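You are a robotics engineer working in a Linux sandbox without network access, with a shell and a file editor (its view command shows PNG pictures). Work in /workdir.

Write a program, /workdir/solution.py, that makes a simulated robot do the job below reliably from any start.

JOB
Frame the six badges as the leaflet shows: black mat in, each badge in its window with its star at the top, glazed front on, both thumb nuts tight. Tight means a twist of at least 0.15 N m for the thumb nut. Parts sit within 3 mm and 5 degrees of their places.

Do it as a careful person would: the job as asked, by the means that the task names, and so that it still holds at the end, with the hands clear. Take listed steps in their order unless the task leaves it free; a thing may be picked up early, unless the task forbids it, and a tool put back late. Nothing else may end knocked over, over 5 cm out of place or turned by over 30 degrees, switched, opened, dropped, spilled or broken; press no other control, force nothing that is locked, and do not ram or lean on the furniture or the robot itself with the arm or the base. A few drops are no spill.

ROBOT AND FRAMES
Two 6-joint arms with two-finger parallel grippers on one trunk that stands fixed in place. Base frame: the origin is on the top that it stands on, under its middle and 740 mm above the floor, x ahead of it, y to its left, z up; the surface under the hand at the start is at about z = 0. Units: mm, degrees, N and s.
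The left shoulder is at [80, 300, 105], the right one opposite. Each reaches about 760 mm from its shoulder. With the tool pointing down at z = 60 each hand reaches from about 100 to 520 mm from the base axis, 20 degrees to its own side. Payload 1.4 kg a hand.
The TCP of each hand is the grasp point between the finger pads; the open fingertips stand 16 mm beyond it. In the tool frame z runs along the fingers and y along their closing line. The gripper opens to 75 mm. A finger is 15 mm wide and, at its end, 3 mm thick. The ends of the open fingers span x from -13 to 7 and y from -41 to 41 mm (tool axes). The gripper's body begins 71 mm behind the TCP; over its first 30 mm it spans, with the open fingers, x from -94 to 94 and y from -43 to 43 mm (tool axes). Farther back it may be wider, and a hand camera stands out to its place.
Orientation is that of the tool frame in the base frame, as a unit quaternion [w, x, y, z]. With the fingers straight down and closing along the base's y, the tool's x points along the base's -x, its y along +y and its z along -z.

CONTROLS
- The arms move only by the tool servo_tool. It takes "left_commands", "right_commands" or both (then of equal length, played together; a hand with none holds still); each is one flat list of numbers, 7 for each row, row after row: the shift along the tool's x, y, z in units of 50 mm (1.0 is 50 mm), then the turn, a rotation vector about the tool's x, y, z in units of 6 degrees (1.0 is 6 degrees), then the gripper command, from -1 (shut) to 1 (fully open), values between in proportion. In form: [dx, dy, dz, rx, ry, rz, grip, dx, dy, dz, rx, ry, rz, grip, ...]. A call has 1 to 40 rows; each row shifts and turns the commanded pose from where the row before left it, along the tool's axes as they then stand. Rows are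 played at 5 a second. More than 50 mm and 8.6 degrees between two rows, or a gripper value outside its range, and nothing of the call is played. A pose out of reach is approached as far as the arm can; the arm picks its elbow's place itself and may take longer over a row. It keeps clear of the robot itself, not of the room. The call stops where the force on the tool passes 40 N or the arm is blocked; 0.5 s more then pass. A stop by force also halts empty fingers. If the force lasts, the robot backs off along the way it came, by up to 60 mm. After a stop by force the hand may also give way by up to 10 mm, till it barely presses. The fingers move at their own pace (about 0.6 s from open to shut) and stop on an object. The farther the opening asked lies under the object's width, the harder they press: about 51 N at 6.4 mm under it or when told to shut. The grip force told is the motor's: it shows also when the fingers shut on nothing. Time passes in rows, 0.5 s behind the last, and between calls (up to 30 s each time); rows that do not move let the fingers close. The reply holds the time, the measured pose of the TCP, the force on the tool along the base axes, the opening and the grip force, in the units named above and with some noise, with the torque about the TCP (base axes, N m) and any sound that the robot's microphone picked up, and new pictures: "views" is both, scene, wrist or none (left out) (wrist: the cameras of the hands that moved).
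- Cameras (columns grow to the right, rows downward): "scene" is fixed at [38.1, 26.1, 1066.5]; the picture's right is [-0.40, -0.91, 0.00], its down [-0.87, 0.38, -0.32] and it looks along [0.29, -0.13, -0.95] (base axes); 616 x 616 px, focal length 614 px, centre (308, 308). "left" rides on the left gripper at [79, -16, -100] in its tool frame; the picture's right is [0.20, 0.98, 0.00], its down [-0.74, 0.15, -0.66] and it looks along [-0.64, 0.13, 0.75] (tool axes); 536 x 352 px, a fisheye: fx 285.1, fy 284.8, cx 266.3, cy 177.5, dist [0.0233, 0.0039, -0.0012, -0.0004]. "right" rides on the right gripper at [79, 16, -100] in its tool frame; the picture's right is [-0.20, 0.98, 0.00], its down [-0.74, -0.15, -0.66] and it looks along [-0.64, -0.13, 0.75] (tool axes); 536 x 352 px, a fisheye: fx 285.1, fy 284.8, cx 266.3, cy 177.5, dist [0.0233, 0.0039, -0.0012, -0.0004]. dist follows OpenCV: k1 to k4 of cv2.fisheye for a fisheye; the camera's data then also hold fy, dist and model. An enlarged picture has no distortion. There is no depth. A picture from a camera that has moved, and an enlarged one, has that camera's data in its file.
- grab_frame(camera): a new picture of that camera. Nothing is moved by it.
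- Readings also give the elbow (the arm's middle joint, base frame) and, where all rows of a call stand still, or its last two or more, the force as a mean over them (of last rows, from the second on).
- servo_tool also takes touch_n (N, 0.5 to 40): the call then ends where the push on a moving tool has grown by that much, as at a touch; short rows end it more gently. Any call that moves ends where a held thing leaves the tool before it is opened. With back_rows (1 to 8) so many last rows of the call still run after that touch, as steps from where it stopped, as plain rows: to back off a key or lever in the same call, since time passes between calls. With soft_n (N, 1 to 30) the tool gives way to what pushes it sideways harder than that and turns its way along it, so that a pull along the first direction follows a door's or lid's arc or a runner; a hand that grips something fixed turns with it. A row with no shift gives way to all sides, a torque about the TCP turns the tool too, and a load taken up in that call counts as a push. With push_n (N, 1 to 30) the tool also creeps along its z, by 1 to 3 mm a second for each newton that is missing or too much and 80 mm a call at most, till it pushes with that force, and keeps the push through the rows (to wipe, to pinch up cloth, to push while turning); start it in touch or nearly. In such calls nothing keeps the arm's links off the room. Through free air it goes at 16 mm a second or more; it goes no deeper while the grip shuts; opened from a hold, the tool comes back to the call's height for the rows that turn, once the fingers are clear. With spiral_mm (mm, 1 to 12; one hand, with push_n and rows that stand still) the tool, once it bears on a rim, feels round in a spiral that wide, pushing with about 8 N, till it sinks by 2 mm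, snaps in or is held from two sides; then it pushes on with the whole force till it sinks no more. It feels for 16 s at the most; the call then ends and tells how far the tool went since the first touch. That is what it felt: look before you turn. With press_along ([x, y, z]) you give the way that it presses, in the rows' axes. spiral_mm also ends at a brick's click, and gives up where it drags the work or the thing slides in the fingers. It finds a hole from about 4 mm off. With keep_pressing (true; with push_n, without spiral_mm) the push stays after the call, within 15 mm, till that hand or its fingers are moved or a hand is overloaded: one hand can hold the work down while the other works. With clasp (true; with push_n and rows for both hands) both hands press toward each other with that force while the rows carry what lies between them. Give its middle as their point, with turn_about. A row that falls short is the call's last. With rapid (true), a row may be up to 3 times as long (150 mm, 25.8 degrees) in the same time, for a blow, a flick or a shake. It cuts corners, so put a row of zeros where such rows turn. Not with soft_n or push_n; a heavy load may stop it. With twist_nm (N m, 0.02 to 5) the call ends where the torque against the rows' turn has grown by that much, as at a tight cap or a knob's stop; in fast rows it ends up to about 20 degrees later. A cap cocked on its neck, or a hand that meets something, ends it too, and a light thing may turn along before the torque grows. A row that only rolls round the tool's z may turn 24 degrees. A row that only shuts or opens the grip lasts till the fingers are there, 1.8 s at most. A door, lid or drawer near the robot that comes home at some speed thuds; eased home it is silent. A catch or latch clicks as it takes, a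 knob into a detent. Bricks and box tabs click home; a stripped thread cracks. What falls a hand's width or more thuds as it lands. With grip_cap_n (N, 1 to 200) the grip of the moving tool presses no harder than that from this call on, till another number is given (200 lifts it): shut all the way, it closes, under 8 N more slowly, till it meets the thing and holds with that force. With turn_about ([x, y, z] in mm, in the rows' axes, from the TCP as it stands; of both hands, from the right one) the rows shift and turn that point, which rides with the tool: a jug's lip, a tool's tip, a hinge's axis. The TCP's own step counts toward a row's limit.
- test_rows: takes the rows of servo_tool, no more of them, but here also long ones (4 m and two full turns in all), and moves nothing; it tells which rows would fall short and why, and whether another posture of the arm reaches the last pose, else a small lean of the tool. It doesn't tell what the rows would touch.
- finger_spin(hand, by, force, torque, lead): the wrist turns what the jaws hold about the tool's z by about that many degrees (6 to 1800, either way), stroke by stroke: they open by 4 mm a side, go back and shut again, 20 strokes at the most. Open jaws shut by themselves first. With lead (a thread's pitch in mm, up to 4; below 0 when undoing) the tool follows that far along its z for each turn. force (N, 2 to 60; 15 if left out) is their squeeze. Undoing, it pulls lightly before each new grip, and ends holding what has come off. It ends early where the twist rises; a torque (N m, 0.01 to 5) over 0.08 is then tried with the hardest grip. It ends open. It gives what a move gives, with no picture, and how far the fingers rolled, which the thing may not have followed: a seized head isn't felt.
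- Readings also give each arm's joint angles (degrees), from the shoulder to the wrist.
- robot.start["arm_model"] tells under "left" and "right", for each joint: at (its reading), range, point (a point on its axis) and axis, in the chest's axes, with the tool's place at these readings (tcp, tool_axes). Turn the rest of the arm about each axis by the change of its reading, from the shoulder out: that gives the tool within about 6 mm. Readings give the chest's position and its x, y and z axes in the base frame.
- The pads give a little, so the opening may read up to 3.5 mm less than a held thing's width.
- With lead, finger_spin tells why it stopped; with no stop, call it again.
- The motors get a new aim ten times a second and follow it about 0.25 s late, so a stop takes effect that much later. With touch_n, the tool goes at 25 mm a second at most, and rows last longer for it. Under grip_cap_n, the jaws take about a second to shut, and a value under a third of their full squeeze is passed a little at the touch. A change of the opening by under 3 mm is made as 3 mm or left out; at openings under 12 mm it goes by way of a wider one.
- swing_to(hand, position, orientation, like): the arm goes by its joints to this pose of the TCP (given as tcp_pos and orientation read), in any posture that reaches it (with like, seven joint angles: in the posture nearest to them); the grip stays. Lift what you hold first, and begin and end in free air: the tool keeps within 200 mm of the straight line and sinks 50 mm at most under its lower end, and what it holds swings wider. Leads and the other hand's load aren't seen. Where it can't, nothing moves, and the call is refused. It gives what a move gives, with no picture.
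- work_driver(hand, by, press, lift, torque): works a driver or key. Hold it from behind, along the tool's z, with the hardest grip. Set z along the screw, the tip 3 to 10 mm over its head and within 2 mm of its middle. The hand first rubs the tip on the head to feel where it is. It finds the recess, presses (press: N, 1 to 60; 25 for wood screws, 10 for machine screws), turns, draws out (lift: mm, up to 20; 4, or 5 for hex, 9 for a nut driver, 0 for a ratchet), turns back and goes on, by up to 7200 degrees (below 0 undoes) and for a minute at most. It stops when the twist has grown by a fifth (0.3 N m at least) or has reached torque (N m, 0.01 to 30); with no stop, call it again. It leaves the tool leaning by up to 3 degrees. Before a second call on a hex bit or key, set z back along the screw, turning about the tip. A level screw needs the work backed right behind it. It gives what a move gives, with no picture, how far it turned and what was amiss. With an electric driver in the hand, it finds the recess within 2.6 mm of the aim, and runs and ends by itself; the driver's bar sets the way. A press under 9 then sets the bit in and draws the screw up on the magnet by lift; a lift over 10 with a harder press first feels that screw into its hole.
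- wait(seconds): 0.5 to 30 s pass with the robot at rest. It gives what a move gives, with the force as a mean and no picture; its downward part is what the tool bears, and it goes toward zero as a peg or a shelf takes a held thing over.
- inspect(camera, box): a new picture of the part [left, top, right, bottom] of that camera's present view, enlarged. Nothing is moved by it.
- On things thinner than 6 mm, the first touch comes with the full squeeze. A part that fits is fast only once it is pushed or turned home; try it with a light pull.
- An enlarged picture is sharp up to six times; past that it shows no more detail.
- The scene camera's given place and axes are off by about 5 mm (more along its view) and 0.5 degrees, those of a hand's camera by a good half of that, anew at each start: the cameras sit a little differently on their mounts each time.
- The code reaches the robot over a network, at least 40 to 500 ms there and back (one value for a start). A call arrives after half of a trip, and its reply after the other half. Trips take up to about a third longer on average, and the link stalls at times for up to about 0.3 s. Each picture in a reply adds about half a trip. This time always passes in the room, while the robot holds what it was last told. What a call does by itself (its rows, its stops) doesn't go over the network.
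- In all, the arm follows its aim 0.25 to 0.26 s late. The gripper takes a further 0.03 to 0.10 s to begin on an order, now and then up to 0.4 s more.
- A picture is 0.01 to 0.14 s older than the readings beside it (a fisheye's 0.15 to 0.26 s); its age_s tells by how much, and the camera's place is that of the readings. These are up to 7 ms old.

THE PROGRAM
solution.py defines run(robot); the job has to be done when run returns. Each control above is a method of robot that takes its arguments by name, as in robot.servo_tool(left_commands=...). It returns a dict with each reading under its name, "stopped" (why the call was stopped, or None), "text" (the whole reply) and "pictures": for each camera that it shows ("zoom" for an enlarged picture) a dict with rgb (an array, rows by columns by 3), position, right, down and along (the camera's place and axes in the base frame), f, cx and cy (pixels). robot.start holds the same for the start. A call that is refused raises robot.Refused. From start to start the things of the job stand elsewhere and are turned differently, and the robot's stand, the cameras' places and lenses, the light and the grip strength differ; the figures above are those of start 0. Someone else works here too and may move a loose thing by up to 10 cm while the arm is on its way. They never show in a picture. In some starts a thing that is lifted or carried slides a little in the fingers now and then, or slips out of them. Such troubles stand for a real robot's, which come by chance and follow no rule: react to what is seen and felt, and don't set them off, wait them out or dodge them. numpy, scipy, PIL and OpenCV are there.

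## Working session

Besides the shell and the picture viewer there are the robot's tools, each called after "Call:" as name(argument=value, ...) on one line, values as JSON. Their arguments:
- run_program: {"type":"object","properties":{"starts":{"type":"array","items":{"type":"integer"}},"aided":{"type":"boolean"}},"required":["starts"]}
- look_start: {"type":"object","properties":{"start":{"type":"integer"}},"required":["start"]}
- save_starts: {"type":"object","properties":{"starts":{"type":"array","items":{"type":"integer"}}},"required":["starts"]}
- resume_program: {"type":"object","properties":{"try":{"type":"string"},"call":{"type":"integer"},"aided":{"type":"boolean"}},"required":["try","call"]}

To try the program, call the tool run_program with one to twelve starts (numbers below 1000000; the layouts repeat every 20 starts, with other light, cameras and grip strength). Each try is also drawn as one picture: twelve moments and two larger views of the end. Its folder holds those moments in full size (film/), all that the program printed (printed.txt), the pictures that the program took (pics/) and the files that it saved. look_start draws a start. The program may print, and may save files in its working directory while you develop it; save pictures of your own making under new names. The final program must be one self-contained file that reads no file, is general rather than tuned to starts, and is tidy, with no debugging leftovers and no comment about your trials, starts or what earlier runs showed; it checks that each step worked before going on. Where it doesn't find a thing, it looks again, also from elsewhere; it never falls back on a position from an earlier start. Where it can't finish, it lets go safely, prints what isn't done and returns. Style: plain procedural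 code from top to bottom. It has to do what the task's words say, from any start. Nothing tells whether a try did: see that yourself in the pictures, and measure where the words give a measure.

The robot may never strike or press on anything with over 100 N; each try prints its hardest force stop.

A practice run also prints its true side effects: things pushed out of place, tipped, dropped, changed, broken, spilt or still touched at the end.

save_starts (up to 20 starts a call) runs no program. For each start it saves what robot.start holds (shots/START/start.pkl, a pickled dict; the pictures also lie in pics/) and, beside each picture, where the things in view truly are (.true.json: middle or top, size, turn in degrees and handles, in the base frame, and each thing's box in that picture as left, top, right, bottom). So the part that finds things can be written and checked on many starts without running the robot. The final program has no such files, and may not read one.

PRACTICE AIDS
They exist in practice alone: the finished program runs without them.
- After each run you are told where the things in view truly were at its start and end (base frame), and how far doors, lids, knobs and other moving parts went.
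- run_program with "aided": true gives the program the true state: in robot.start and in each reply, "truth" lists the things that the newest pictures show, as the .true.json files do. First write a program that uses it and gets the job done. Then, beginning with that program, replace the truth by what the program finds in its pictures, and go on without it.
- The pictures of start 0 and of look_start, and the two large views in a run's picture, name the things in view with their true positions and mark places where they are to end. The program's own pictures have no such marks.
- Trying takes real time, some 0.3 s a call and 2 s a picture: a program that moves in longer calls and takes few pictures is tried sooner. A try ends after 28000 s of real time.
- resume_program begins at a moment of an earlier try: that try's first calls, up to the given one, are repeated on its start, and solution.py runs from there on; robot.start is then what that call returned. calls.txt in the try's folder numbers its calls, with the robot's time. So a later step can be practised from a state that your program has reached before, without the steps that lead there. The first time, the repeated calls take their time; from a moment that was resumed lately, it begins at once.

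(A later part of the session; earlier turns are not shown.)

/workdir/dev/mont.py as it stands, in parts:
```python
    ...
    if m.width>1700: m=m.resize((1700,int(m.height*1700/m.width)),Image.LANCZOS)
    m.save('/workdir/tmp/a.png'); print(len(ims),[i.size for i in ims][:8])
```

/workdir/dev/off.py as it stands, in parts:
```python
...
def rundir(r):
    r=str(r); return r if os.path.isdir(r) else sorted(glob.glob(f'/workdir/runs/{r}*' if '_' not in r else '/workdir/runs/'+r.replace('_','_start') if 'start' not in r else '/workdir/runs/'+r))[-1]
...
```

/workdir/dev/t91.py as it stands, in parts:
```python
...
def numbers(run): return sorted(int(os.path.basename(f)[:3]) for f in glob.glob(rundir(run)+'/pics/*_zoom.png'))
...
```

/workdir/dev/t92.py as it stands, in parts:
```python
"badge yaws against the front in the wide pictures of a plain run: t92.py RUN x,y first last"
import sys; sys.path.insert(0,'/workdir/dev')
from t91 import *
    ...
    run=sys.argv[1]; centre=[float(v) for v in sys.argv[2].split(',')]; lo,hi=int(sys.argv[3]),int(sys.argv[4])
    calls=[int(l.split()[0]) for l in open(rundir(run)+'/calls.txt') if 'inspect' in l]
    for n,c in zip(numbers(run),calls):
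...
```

Call:
run_program(starts=[264,265,266,267,268,269,270,271,272,273,274,275])

```text
start 264: the program ran to its end; ended at 1364 s after 554 calls; force stops 0; side effects: none; picture: runs/062_start264/film.png
truly, at the start (base frame, mm): window mat middle [459.0, -202.0, 21.0], turned -90.0 degrees; glazed front middle [439.0, 318.0, 27.0], turned -90.0 degrees; red souvenir badge middle [275.0, -202.0, 20.0], turned -55.0 degrees; yellow souvenir badge middle [345.0, -272.0, 20.0], turned -140.0 degrees; green souvenir badge middle [275.0, -132.0, 20.0], turned -70.0 degrees; blue souvenir badge middle [345.0, -132.0, 20.0], turned -115.0 degrees; purple souvenir badge middle [275.0, -272.0, 20.0], turned -30.0 degrees; orange souvenir badge middle [345.0, -202.0, 20.0], turned -130.0 degrees; thumb nut middle [292.0, 275.0, 16.0], turned -90.0 degrees; thumb nut middle [292.0, 355.0, 16.0], turned -90.0 degrees; badge frame work board middle [387.0, 60.0, 10.0], turned -90.0 degrees; shadow box middle [342.0, 60.0, 30.0], turned -90.0 degrees; badge frame leaflet middle [642.0, 28.0, 133.0], turned -90.0 degrees
truly, at the end (base frame, mm): window mat middle [342.0, 60.0, 17.0], turned -91.0 degrees; glazed front middle [342.0, 59.0, 34.0], turned -91.0 degrees; red souvenir badge middle [373.0, 121.0, 19.0], turned -91.0 degrees; yellow souvenir badge middle [373.0, 59.0, 19.0], turned -91.0 degrees; green souvenir badge middle [372.0, -2.0, 19.0], turned -91.0 degrees; blue souvenir badge middle [311.0, 120.0, 19.0], turned -91.0 degrees; purple souvenir badge middle [311.0, 61.0, 19.0], turned -92.0 degrees; orange souvenir badge middle [310.0, 0.0, 19.0], turned -92.0 degrees; thumb nut middle [341.0, -45.0, 49.0], turned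 -70.0 degrees; thumb nut middle [343.0, 165.0, 49.0], turned -32.0 degrees; shadow box middle [342.0, 60.0, 30.0], turned -91.0 degrees; badge frame work board middle [387.0, 60.0, 10.0], turned -90.0 degrees
The badges are framed.

start 265: the program ran to its end; ended at 1251 s after 573 calls; force stops 0; side effects: none; picture: runs/062_start265/film.png
truly, at the start (base frame, mm): window mat middle [459.0, -102.0, 21.0], turned -90.0 degrees; glazed front middle [439.0, 418.0, 27.0], turned -90.0 degrees; red souvenir badge middle [275.0, -102.0, 20.0], turned -55.0 degrees; yellow souvenir badge middle [345.0, -172.0, 20.0], turned -140.0 degrees; green souvenir badge middle [275.0, -32.0, 20.0], turned -70.0 degrees; blue souvenir badge middle [345.0, -32.0, 20.0], turned -115.0 degrees; purple souvenir badge middle [275.0, -172.0, 20.0], turned -30.0 degrees; orange souvenir badge middle [345.0, -102.0, 20.0], turned -130.0 degrees; thumb nut middle [292.0, 375.0, 16.0], turned -90.0 degrees; thumb nut middle [292.0, 455.0, 16.0], turned -90.0 degrees; badge frame work board middle [387.0, 160.0, 10.0], turned -90.0 degrees; shadow box middle [342.0, 160.0, 30.0], turned -90.0 degrees; badge frame leaflet middle [642.0, 160.0, 133.0], turned -90.0 degrees
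truly, at the end (base frame, mm): window mat middle [342.0, 159.0, 17.0], turned -91.0 degrees; glazed front middle [343.0, 159.0, 34.0], turned -91.0 degrees; red souvenir badge middle [375.0, 220.0, 19.0], turned -91.0 degrees; yellow souvenir badge middle [374.0, 159.0, 19.0], turned -91.0 degrees; blue souvenir badge middle [312.0, 221.0, 19.0], turned -91.0 degrees; purple souvenir badge middle [311.0, 160.0, 19.0], turned -91.0 degrees; thumb nut middle [340.0, 54.0, 49.0], turned -33.0 degrees; thumb nut middle [343.0, 264.0, 49.0], turned -32.0 degrees; shadow box middle [342.0, 159.0, 30.0], turned -91.0 degrees; badge frame work board middle [387.0, 160.0, 10.0], turned -90.0 degrees; badge frame leaflet middle [642.0, 160.0, 133.0], turned -90.0 degrees
The badges are framed.

start 266: the program ran to its end; ended at 1419 s after 655 calls; force stops 0; side effects: none; picture: runs/062_start266/film.png
truly, at the start (base frame, mm): window mat middle [459.0, -252.0, 21.0], turned -90.0 degrees; glazed front middle [439.0, 268.0, 27.0], turned -90.0 degrees; red souvenir badge middle [275.0, -252.0, 20.0], turned -55.0 degrees; yellow souvenir badge middle [345.0, -322.0, 20.0], turned -140.0 degrees; green souvenir badge middle [275.0, -182.0, 20.0], turned -70.0 degrees; blue souvenir badge middle [345.0, -182.0, 20.0], turned -115.0 degrees; purple souvenir badge middle [275.0, -322.0, 20.0], turned -30.0 degrees; orange souvenir badge middle [345.0, -252.0, 20.0], turned -130.0 degrees; thumb nut middle [292.0, 225.0, 16.0], turned -90.0 degrees; thumb nut middle [292.0, 305.0, 16.0], turned -90.0 degrees; badge frame work board middle [387.0, 10.0, 10.0], turned -90.0 degrees; shadow box middle [342.0, 10.0, 30.0], turned -90.0 degrees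; badge frame leaflet middle [642.0, 10.0, 133.0], turned -90.0 degrees
truly, at the end (base frame, mm): window mat middle [342.0, 10.0, 17.0], turned -91.0 degrees; glazed front middle [342.0, 10.0, 34.0], turned -91.0 degrees; red souvenir badge middle [373.0, 71.0, 19.0], turned -90.0 degrees; yellow souvenir badge middle [373.0, 9.0, 19.0], turned -91.0 degrees; green souvenir badge middle [372.0, -51.0, 19.0], turned -91.0 degrees; blue souvenir badge middle [311.0, 71.0, 19.0], turned -91.0 degrees; purple souvenir badge middle [310.0, 10.0, 19.0], turned -93.0 degrees; orange souvenir badge middle [310.0, -50.0, 19.0], turned -91.0 degrees; thumb nut middle [340.0, -95.0, 49.0], turned -68.0 degrees; thumb nut middle [343.0, 115.0, 49.0], turned -61.0 degrees; shadow box middle [342.0, 10.0, 30.0], turned -91.0 degrees; badge frame work board middle [387.0, 10.0, 10.0], turned -90.0 degrees
Trouble: a move was stopped: stopped in row 15 (right hand): the held thing left the tool; the commanded pose is now the measured one.
Trouble: a move was stopped: stopped in row 5 (left hand): the held thing left the tool; the commanded pose is now the measured one.
The badges are framed.

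start 267: the program ran to its end; ended at 1258 s after 559 calls; force stops 0; side effects: none; picture: runs/062_start267/film.png
truly, at the start (base frame, mm): window mat middle [409.0, -202.0, 21.0], turned -90.0 degrees; glazed front middle [389.0, 318.0, 27.0], turned -90.0 degrees; red souvenir badge middle [225.0, -202.0, 20.0], turned -55.0 degrees; yellow souvenir badge middle [295.0, -272.0, 20.0], turned -140.0 degrees; green souvenir badge middle [225.0, -132.0, 20.0], turned -70.0 degrees; blue souvenir badge middle [295.0, -132.0, 20.0], turned -115.0 degrees; purple souvenir badge middle [225.0, -272.0, 20.0], turned -30.0 degrees; orange souvenir badge middle [295.0, -202.0, 20.0], turned -130.0 degrees; thumb nut middle [242.0, 275.0, 16.0], turned -90.0 degrees; thumb nut middle [242.0, 355.0, 16.0], turned -90.0 degrees; badge frame work board middle [337.0, 60.0, 10.0], turned -90.0 degrees; shadow box middle [292.0, 60.0, 30.0], turned -90.0 degrees; badge frame leaflet middle [592.0, 60.0, 133.0], turned -90.0 degrees
truly, at the end (base frame, mm): window mat middle [292.0, 59.0, 17.0], turned -90.0 degrees; glazed front middle [293.0, 58.0, 34.0], turned -90.0 degrees; red souvenir badge middle [323.0, 120.0, 19.0], turned -90.0 degrees; yellow souvenir badge middle [323.0, 58.0, 19.0], turned -90.0 degrees; green souvenir badge middle [322.0, -2.0, 19.0], turned -91.0 degrees; blue souvenir badge middle [261.0, 121.0, 19.0], turned -90.0 degrees; purple souvenir badge middle [260.0, 60.0, 19.0], turned -90.0 degrees; orange souvenir badge middle [260.0, -1.0, 19.0], turned -90.0 degrees; thumb nut middle [292.0, -46.0, 49.0], turned -108.0 degrees; thumb nut middle [293.0, 164.0, 49.0], turned -40.0 degrees; shadow box middle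 [293.0, 59.0, 30.0], turned -90.0 degrees; badge frame work board middle [337.0, 60.0, 10.0], turned -90.0 degrees
The badges are framed.

start 268: the program ran to its end; ended at 1387 s after 605 calls; force stops 0; side effects: none; picture: runs/062_start268/film.png
truly, at the start (base frame, mm): window mat middle [459.0, -202.0, 21.0], turned -90.0 degrees; glazed front middle [439.0, 318.0, 27.0], turned -90.0 degrees; red souvenir badge middle [275.0, -202.0, 20.0], turned -55.0 degrees; yellow souvenir badge middle [345.0, -272.0, 20.0], turned -140.0 degrees; green souvenir badge middle [275.0, -132.0, 20.0], turned -70.0 degrees; blue souvenir badge middle [345.0, -132.0, 20.0], turned -115.0 degrees; purple souvenir badge middle [275.0, -272.0, 20.0], turned -30.0 degrees; orange souvenir badge middle [345.0, -202.0, 20.0], turned -130.0 degrees; thumb nut middle [292.0, 275.0, 16.0], turned -90.0 degrees; thumb nut middle [292.0, 355.0, 16.0], turned -90.0 degrees; badge frame work board middle [387.0, 60.0, 10.0], turned -90.0 degrees; shadow box middle [342.0, 60.0, 30.0], turned -90.0 degrees; badge frame leaflet middle [642.0, 60.0, 133.0], turned -90.0 degrees
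truly, at the end (base frame, mm): window mat middle [342.0, 59.0, 17.0], turned -91.0 degrees; glazed front middle [342.0, 59.0, 34.0], turned -91.0 degrees; red souvenir badge middle [373.0, 120.0, 19.0], turned -90.0 degrees; yellow souvenir badge middle [373.0, 58.0, 19.0], turned -91.0 degrees; green souvenir badge middle [373.0, -3.0, 19.0], turned -89.0 degrees; blue souvenir badge middle [312.0, 119.0, 19.0], turned -91.0 degrees; purple souvenir badge middle [312.0, 60.0, 19.0], turned -91.0 degrees; orange souvenir badge middle [311.0, -3.0, 19.0], turned -91.0 degrees; thumb nut middle [343.0, 165.0, 49.0], turned -24.0 degrees; thumb nut middle [341.0, -45.0, 49.0], turned -106.0 degrees; shadow box middle [342.0, 60.0, 30.0], turned -91.0 degrees; badge frame work board middle [387.0, 59.0, 10.0], turned -90.0 degrees
Trouble: a move was stopped: stopped in row 1 (right hand): the held thing left the tool; the commanded pose is now the measured one.
Trouble: the red is not where it was.
The badges are framed.

start 269: the program ran to its end; ended at 1276 s after 573 calls; force stops 0; side effects: none; picture: runs/062_start269/film.png
truly, at the start (base frame, mm): window mat middle [459.0, -102.0, 21.0], turned -90.0 degrees; glazed front middle [439.0, 418.0, 27.0], turned -90.0 degrees; red souvenir badge middle [275.0, -102.0, 20.0], turned -55.0 degrees; yellow souvenir badge middle [345.0, -172.0, 20.0], turned -140.0 degrees; green souvenir badge middle [275.0, -32.0, 20.0], turned -70.0 degrees; blue souvenir badge middle [345.0, -32.0, 20.0], turned -115.0 degrees; purple souvenir badge middle [275.0, -172.0, 20.0], turned -30.0 degrees; orange souvenir badge middle [345.0, -102.0, 20.0], turned -130.0 degrees; thumb nut middle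 [292.0, 375.0, 16.0], turned -90.0 degrees; thumb nut middle [292.0, 455.0, 16.0], turned -90.0 degrees; badge frame work board middle [387.0, 160.0, 10.0], turned -90.0 degrees; shadow box middle [342.0, 160.0, 30.0], turned -90.0 degrees; badge frame leaflet middle [642.0, 160.0, 133.0], turned -90.0 degrees
truly, at the end (base frame, mm): window mat middle [342.0, 159.0, 17.0], turned -91.0 degrees; glazed front middle [342.0, 159.0, 34.0], turned -91.0 degrees; red souvenir badge middle [373.0, 220.0, 19.0], turned -91.0 degrees; yellow souvenir badge middle [372.0, 159.0, 19.0], turned -90.0 degrees; green souvenir badge middle [372.0, 98.0, 19.0], turned -93.0 degrees; blue souvenir badge middle [313.0, 220.0, 19.0], turned -90.0 degrees; purple souvenir badge middle [310.0, 159.0, 19.0], turned -91.0 degrees; orange souvenir badge middle [310.0, 99.0, 19.0], turned -91.0 degrees; thumb nut middle [343.0, 264.0, 49.0], turned -13.0 degrees; thumb nut middle [341.0, 54.0, 49.0], turned -78.0 degrees; shadow box middle [342.0, 159.0, 30.0], turned -91.0 degrees; badge frame work board middle [387.0, 160.0, 10.0], turned -90.0 degrees; badge frame leaflet middle [642.0, 160.0, 133.0], turned -90.0 degrees
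The badges are framed.

start 270: the program ran to its end; ended at 1525 s after 630 calls; force stops 0; side effects: none; picture: runs/062_start270/film.png
truly, at the start (base frame, mm): window mat middle [459.0, -252.0, 21.0], turned -90.0 degrees; glazed front middle [439.0, 268.0, 27.0], turned -90.0 degrees; red souvenir badge middle [275.0, -252.0, 20.0], turned -55.0 degrees; yellow souvenir badge middle [345.0, -322.0, 20.0], turned -140.0 degrees; green souvenir badge middle [275.0, -182.0, 20.0], turned -70.0 degrees; blue souvenir badge middle [345.0, -182.0, 20.0], turned -115.0 degrees; purple souvenir badge middle [275.0, -322.0, 20.0], turned -30.0 degrees; orange souvenir badge middle [345.0, -252.0, 20.0], turned -130.0 degrees; thumb nut middle [292.0, 225.0, 16.0], turned -90.0 degrees; thumb nut middle [292.0, 305.0, 16.0], turned -90.0 degrees; badge frame work board middle [387.0, 10.0, 10.0], turned -90.0 degrees; shadow box middle [342.0, 10.0, 30.0], turned -90.0 degrees; badge frame leaflet middle [642.0, 10.0, 133.0], turned -90.0 degrees
truly, at the end (base frame, mm): window mat middle [342.0, 10.0, 17.0], turned -91.0 degrees; glazed front middle [342.0, 10.0, 34.0], turned -91.0 degrees; red souvenir badge middle [373.0, 71.0, 19.0], turned -90.0 degrees; green souvenir badge middle [372.0, -52.0, 19.0], turned -91.0 degrees; blue souvenir badge middle [312.0, 71.0, 19.0], turned -91.0 degrees; purple souvenir badge middle [311.0, 10.0, 19.0], turned -90.0 degrees; orange souvenir badge middle [310.0, -51.0, 19.0], turned -90.0 degrees; thumb nut middle [341.0, -95.0, 49.0], turned 36.0 degrees; thumb nut middle [343.0, 115.0, 49.0], turned -32.0 degrees; shadow box middle [342.0, 10.0, 30.0], turned -91.0 degrees; badge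 frame work board middle [387.0, 10.0, 10.0], turned -90.0 degrees
Trouble: a move was stopped: stopped in row 9 (left hand): the held thing left the tool; the commanded pose is now the measured one.
The badges are framed.

start 271: the program ran to its end; ended at 1170 s after 549 calls; force stops 0; side effects: none; picture: runs/062_start271/film.png
truly, at the start (base frame, mm): window mat middle [409.0, -202.0, 21.0], turned -90.0 degrees; glazed front middle [389.0, 318.0, 27.0], turned -90.0 degrees; red souvenir badge middle [225.0, -202.0, 20.0], turned -55.0 degrees; yellow souvenir badge middle [295.0, -272.0, 20.0], turned -140.0 degrees; green souvenir badge middle [225.0, -132.0, 20.0], turned -70.0 degrees; blue souvenir badge middle [295.0, -132.0, 20.0], turned -115.0 degrees; purple souvenir badge middle [225.0, -272.0, 20.0], turned -30.0 degrees; orange souvenir badge middle [295.0, -202.0, 20.0], turned -130.0 degrees; thumb nut middle [242.0, 275.0, 16.0], turned -90.0 degrees; thumb nut middle [242.0, 355.0, 16.0], turned -90.0 degrees; badge frame work board middle [337.0, 60.0, 10.0], turned -90.0 degrees; shadow box middle [292.0, 60.0, 30.0], turned -90.0 degrees; badge frame leaflet middle [592.0, 60.0, 133.0], turned -90.0 degrees
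truly, at the end (base frame, mm): window mat middle [292.0, 59.0, 17.0], turned -91.0 degrees; glazed front middle [292.0, 60.0, 34.0], turned -91.0 degrees; red souvenir badge middle [324.0, 120.0, 19.0], turned -91.0 degrees; yellow souvenir badge middle [323.0, 59.0, 19.0], turned -91.0 degrees; green souvenir badge middle [322.0, -2.0, 19.0], turned -90.0 degrees; blue souvenir badge middle [262.0, 120.0, 19.0], turned -90.0 degrees; purple souvenir badge middle [261.0, 60.0, 19.0], turned -91.0 degrees; orange souvenir badge middle [261.0, -2.0, 19.0], turned -90.0 degrees; thumb nut middle [293.0, 165.0, 49.0], turned -25.0 degrees; thumb nut middle [290.0, -45.0, 49.0], turned -129.0 degrees; shadow box middle [292.0, 60.0, 30.0], turned -91.0 degrees; badge frame work board middle [337.0, 60.0, 10.0], turned -90.0 degrees
The badges are framed.

start 272: the program ran to its end; ended at 1470 s after 634 calls; force stops 0; side effects: none; picture: runs/062_start272/film.png
truly, at the start (base frame, mm): window mat middle [459.0, -202.0, 21.0], turned -90.0 degrees; glazed front middle [439.0, 318.0, 27.0], turned -90.0 degrees; red souvenir badge middle [275.0, -202.0, 20.0], turned -55.0 degrees; yellow souvenir badge middle [345.0, -272.0, 20.0], turned -140.0 degrees; green souvenir badge middle [275.0, -132.0, 20.0], turned -70.0 degrees; blue souvenir badge middle [345.0, -132.0, 20.0], turned -115.0 degrees; purple souvenir badge middle [275.0, -272.0, 20.0], turned -30.0 degrees; orange souvenir badge middle [345.0, -202.0, 20.0], turned -130.0 degrees; thumb nut middle [292.0, 275.0, 16.0], turned -90.0 degrees; thumb nut middle [292.0, 355.0, 16.0], turned -90.0 degrees; badge frame work board middle [387.0, 60.0, 10.0], turned -90.0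 degrees; shadow box middle [342.0, 60.0, 30.0], turned -90.0 degrees; badge frame leaflet middle [642.0, 60.0, 133.0], turned -90.0 degrees
truly, at the end (base frame, mm): window mat middle [341.0, 59.0, 17.0], turned -91.0 degrees; glazed front middle [342.0, 60.0, 34.0], turned -91.0 degrees; red souvenir badge middle [373.0, 120.0, 19.0], turned -91.0 degrees; yellow souvenir badge middle [372.0, 58.0, 19.0], turned -91.0 degrees; green souvenir badge middle [371.0, -2.0, 19.0], turned -92.0 degrees; blue souvenir badge middle [311.0, 121.0, 19.0], turned -91.0 degrees; purple souvenir badge middle [310.0, 60.0, 19.0], turned -91.0 degrees; orange souvenir badge middle [310.0, -1.0, 19.0], turned -91.0 degrees; thumb nut middle [340.0, -46.0, 49.0], turned -97.0 degrees; thumb nut middle [343.0, 164.0, 49.0], turned -35.0 degrees; shadow box middle [342.0, 59.0, 30.0], turned -91.0 degrees; badge frame work board middle [387.0, 60.0, 10.0], turned -90.0 degrees
Trouble: the nut is not where it was.
The badges are framed.

start 273: the program ran to its end; ended at 1189 s after 507 calls; force stops 0; side effects: none; picture: runs/062_start273/film.png
truly, at the start (base frame, mm): window mat middle [409.0, -202.0, 21.0], turned -90.0 degrees; glazed front middle [389.0, 318.0, 27.0], turned -90.0 degrees; red souvenir badge middle [225.0, -202.0, 20.0], turned -55.0 degrees; yellow souvenir badge middle [295.0, -272.0, 20.0], turned -140.0 degrees; green souvenir badge middle [225.0, -132.0, 20.0], turned -70.0 degrees; blue souvenir badge middle [295.0, -132.0, 20.0], turned -115.0 degrees; purple souvenir badge middle [225.0, -272.0, 20.0], turned -30.0 degrees; orange souvenir badge middle [295.0, -202.0, 20.0], turned -130.0 degrees; thumb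 nut middle [242.0, 275.0, 16.0], turned -90.0 degrees; thumb nut middle [242.0, 355.0, 16.0], turned -90.0 degrees; badge frame work board middle [337.0, 60.0, 10.0], turned -90.0 degrees; shadow box middle [292.0, 60.0, 30.0], turned -90.0 degrees; badge frame leaflet middle [592.0, 60.0, 133.0], turned -90.0 degrees
truly, at the end (base frame, mm): window mat middle [292.0, 59.0, 17.0], turned -91.0 degrees; glazed front middle [292.0, 59.0, 34.0], turned -91.0 degrees; red souvenir badge middle [323.0, 121.0, 19.0], turned -91.0 degrees; yellow souvenir badge middle [323.0, 59.0, 19.0], turned -91.0 degrees; green souvenir badge middle [322.0, -2.0, 19.0], turned -92.0 degrees; blue souvenir badge middle [263.0, 121.0, 19.0], turned -91.0 degrees; purple souvenir badge middle [262.0, 60.0, 19.0], turned -91.0 degrees; orange souvenir badge middle [260.0, -1.0, 19.0], turned -89.0 degrees; thumb nut middle [293.0, 165.0, 49.0], turned -19.0 degrees; thumb nut middle [290.0, -45.0, 49.0], turned -128.0 degrees; shadow box middle [292.0, 60.0, 30.0], turned -91.0 degrees; badge frame work board middle [337.0, 60.0, 10.0], turned -90.0 degrees; badge frame leaflet middle [592.0, 60.0, 133.0], turned -90.0 degrees
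The badges are framed.

start 274: the program ran to its end; ended at 1314 s after 560 calls; force stops 0; side effects: none; picture: runs/062_start274/film.png
truly, at the start (base frame, mm): window mat middle [459.0, -202.0, 21.0], turned -90.0 degrees; glazed front middle [439.0, 318.0, 27.0], turned -90.0 degrees; red souvenir badge middle [275.0, -202.0, 20.0], turned -55.0 degrees; yellow souvenir badge middle [345.0, -272.0, 20.0], turned -140.0 degrees; green souvenir badge middle [275.0, -132.0, 20.0], turned -70.0 degrees; blue souvenir badge middle [345.0, -132.0, 20.0], turned -115.0 degrees; purple souvenir badge middle [275.0, -272.0, 20.0], turned -30.0 degrees; orange souvenir badge middle [345.0, -202.0, 20.0], turned -130.0 degrees; thumb nut middle [292.0, 275.0, 16.0], turned -90.0 degrees; thumb nut middle [292.0, 355.0, 16.0], turned -90.0 degrees; badge frame work board middle [387.0, 60.0, 10.0], turned -90.0 degrees; shadow box middle [342.0, 60.0, 30.0], turned -90.0 degrees; badge frame leaflet middle [642.0, 60.0, 133.0], turned -90.0 degrees
truly, at the end (base frame, mm): window mat middle [343.0, 58.0, 17.0], turned -90.0 degrees; glazed front middle [343.0, 58.0, 34.0], turned -90.0 degrees; red souvenir badge middle [375.0, 120.0, 19.0], turned -90.0 degrees; yellow souvenir badge middle [374.0, 59.0, 19.0], turned -90.0 degrees; green souvenir badge middle [374.0, -3.0, 19.0], turned -90.0 degrees; blue souvenir badge middle [313.0, 119.0, 19.0], turned -90.0 degrees; purple souvenir badge middle [313.0, 59.0, 19.0], turned -90.0 degrees; orange souvenir badge middle [312.0, -3.0, 19.0], turned -90.0 degrees; thumb nut middle [343.0, 164.0, 49.0], turned -15.0 degrees; thumb nut middle [343.0, -46.0, 49.0], turned -112.0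 degrees; shadow box middle [343.0, 59.0, 30.0], turned -90.0 degrees; badge frame work board middle [387.0, 60.0, 10.0], turned -90.0 degrees
The badges are framed.

start 275: the program ran to its end; ended at 1476 s after 650 calls; force stops 0; side effects: none; picture: runs/062_start275/film.png
truly, at the start (base frame, mm): window mat middle [459.0, -202.0, 21.0], turned -90.0 degrees; glazed front middle [439.0, 318.0, 27.0], turned -90.0 degrees; red souvenir badge middle [275.0, -202.0, 20.0], turned -55.0 degrees; yellow souvenir badge middle [345.0, -272.0, 20.0], turned -140.0 degrees; green souvenir badge middle [275.0, -132.0, 20.0], turned -70.0 degrees; blue souvenir badge middle [345.0, -132.0, 20.0], turned -115.0 degrees; purple souvenir badge middle [275.0, -272.0, 20.0], turned -30.0 degrees; orange souvenir badge middle [345.0, -202.0, 20.0], turned -130.0 degrees; thumb nut middle [292.0, 275.0, 16.0], turned -90.0 degrees; thumb nut middle [292.0, 355.0, 16.0], turned -90.0 degrees; badge frame work board middle [387.0, 60.0, 10.0], turned -90.0 degrees; shadow box middle [342.0, 60.0, 30.0], turned -90.0 degrees; badge frame leaflet middle [642.0, 60.0, 133.0], turned -90.0 degrees
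truly, at the end (base frame, mm): window mat middle [342.0, 60.0, 17.0], turned -91.0 degrees; glazed front middle [341.0, 59.0, 34.0], turned -91.0 degrees; red souvenir badge middle [373.0, 120.0, 19.0], turned -93.0 degrees; yellow souvenir badge middle [372.0, 60.0, 19.0], turned -91.0 degrees; green souvenir badge middle [371.0, -2.0, 19.0], turned -92.0 degrees; blue souvenir badge middle [313.0, 123.0, 19.0], turned -92.0 degrees; purple souvenir badge middle [312.0, 61.0, 19.0], turned -92.0 degrees; orange souvenir badge middle [311.0, 0.0, 19.0], turned -92.0 degrees; thumb nut middle [340.0, -45.0, 49.0], turned -62.0 degrees; thumb nut middle [343.0, 165.0, 49.0], turned -38.0 degrees; shadow box middle [342.0, 60.0, 30.0], turned -91.0 degrees; badge frame work board middle [387.0, 60.0, 10.0], turned -90.0 degrees
Trouble: the right nut is not on its stud.
The badges are framed.
```

```bash
cd /workdir; python3 dev/t92.py 062_start265 342,160 560 573; python3 dev/t92.py 062_start270 342,10 617 630; for s in 264 265 266 267 268 269 270 271 272 273 274 275; do echo -n "$s waits: "; grep wait runs/062_start$s/calls.txt | awk '{printf "%s(%s) ",$1,$2}'; echo; done
cat > dev/t95.py <<'E'
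"contact sheet of a plain run's pictures: t95.py SIZE COLS RUN first last [RUN first last ...]"
import sys; sys.path.insert(0,'/workdir/dev')
from t91 import *
size,cols=int(sys.argv[1]),int(sys.argv[2]); a=sys.argv[3:]; ims=[]
for run,lo,hi in zip(a[::3],a[1::3],a[2::3]):
    calls=[int(l.split()[0]) for l in open(rundir(run)+'/calls.txt') if 'inspect' in l]
    for n,c in zip(numbers(run),calls):
        if int(lo)<=c<=int(hi):
            im=np.array(Image.open(f'{rundir(run)}/pics/{n:03d}_zoom.png').convert('RGB').resize((size,size)))
            cv2.putText(im,f'{run[-3:]}:{c}',(5,22),0,0.7,(255,0,0),2); ims.append(im)
    while len(ims)%cols: ims.append(ims[0]*0)
Image.fromarray(np.vstack([np.hstack(ims[i:i+cols]) for i in range(0,len(ims),cols)])).save('/workdir/tmp/a.png')
E
python3 dev/t95.py 240 7 062_start265 563 573 062_start270 620 630
```

```text
623 565 q 0.85 gre   0.6 yel  -0.0 red   0.3 ora  -1.2 pur   0.1 blu   0.1
683 622 q 0.89 gre  -1.3 yel   0.8 red   0.5 ora  -1.1 pur   0.2 blu  -0.3
264 waits: 553(1358.4) 
265 waits: 572(1247.0) 
266 waits: 139(272.8) 267(515.8) 343(687.2) 654(1415.1) 
267 waits: 558(1253.0) 
268 waits: 131(287.6) 145(316.9) 270(581.2) 604(1380.8) 
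269 waits: 572(1270.8) 
270 waits: 205(460.2) 360(793.7) 629(1518.4) 
271 waits: 182(357.7) 548(1164.9) 
272 waits: 254(551.4) 378(794.7) 633(1464.2) 
273 waits: 506(1183.4) 
274 waits: 559(1308.5) 
275 waits: 176(378.8) 384(778.6) 649(1470.2) 
```

View /workdir/tmp/a.png

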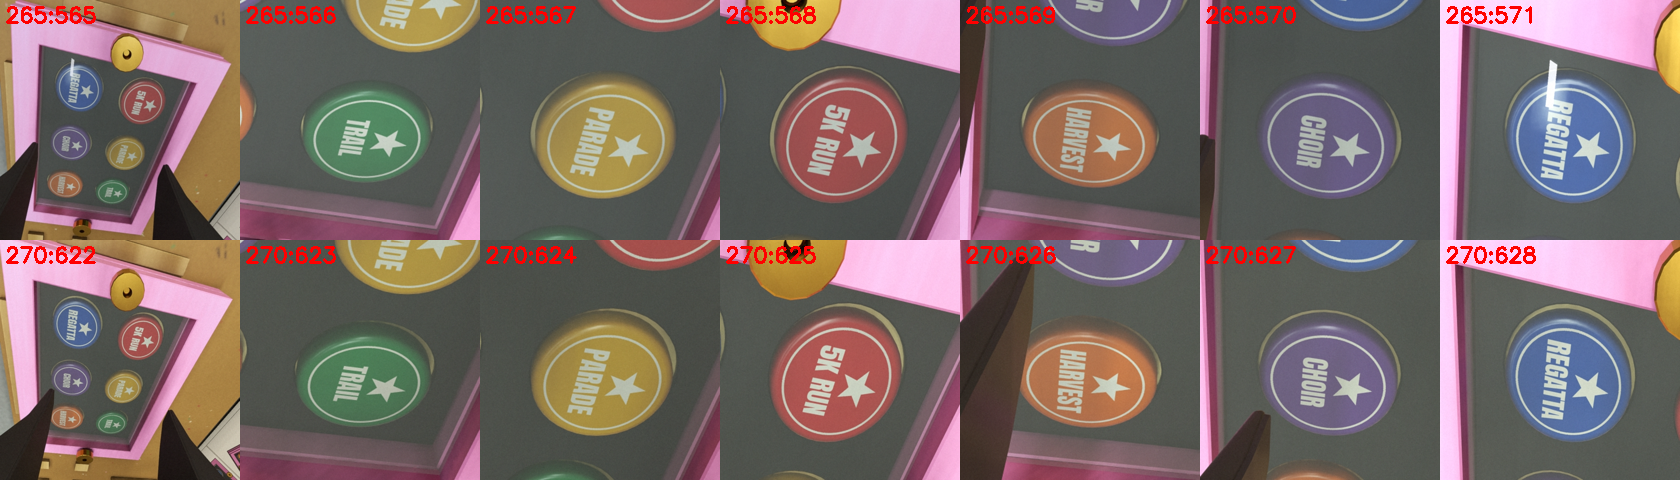

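```bash
cd /workdir && python3 dev/t95.py 210 8 062_start268 122 160 062_start272 360 400 062_start275 370 400
```

```text
(no output)
```

View /workdir/tmp/a.png

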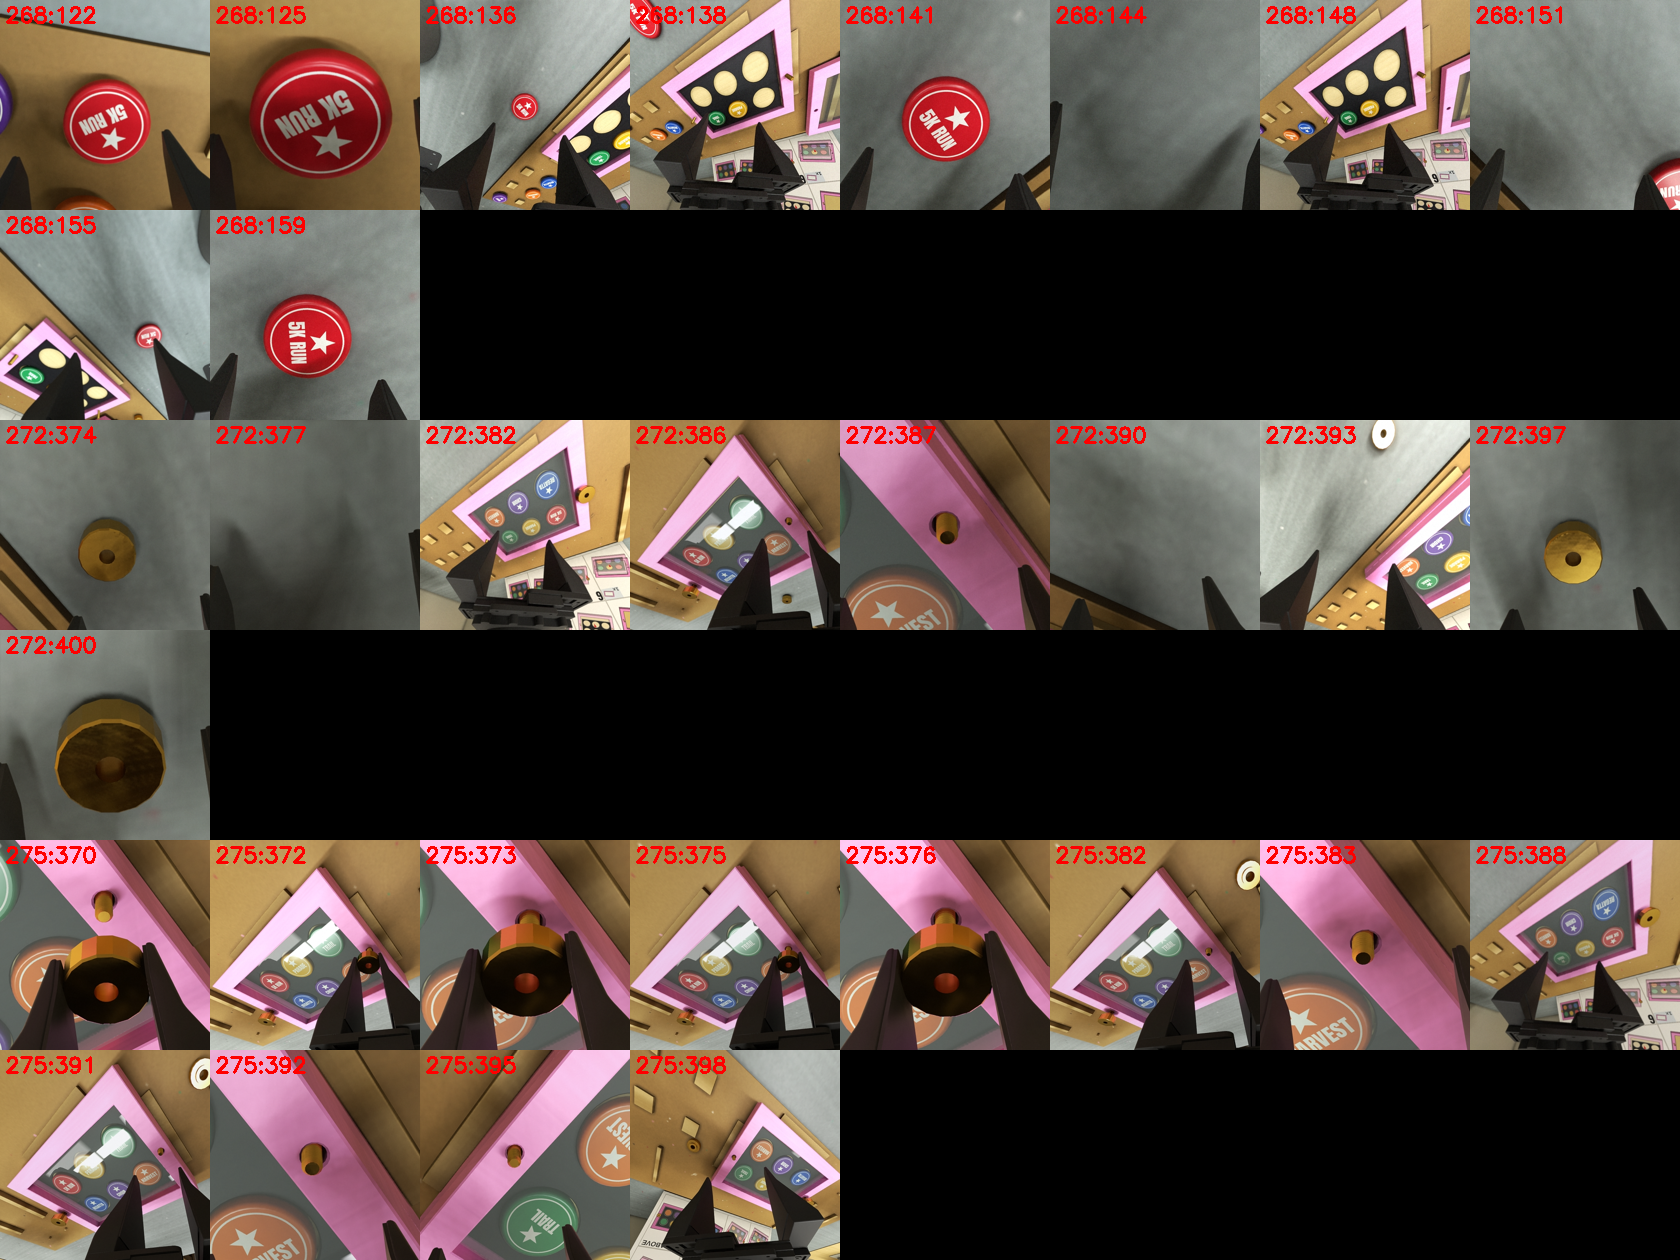

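```bash
cd /workdir && cmp solution.py tmp/final_062.py
```

```text
(no output)
```

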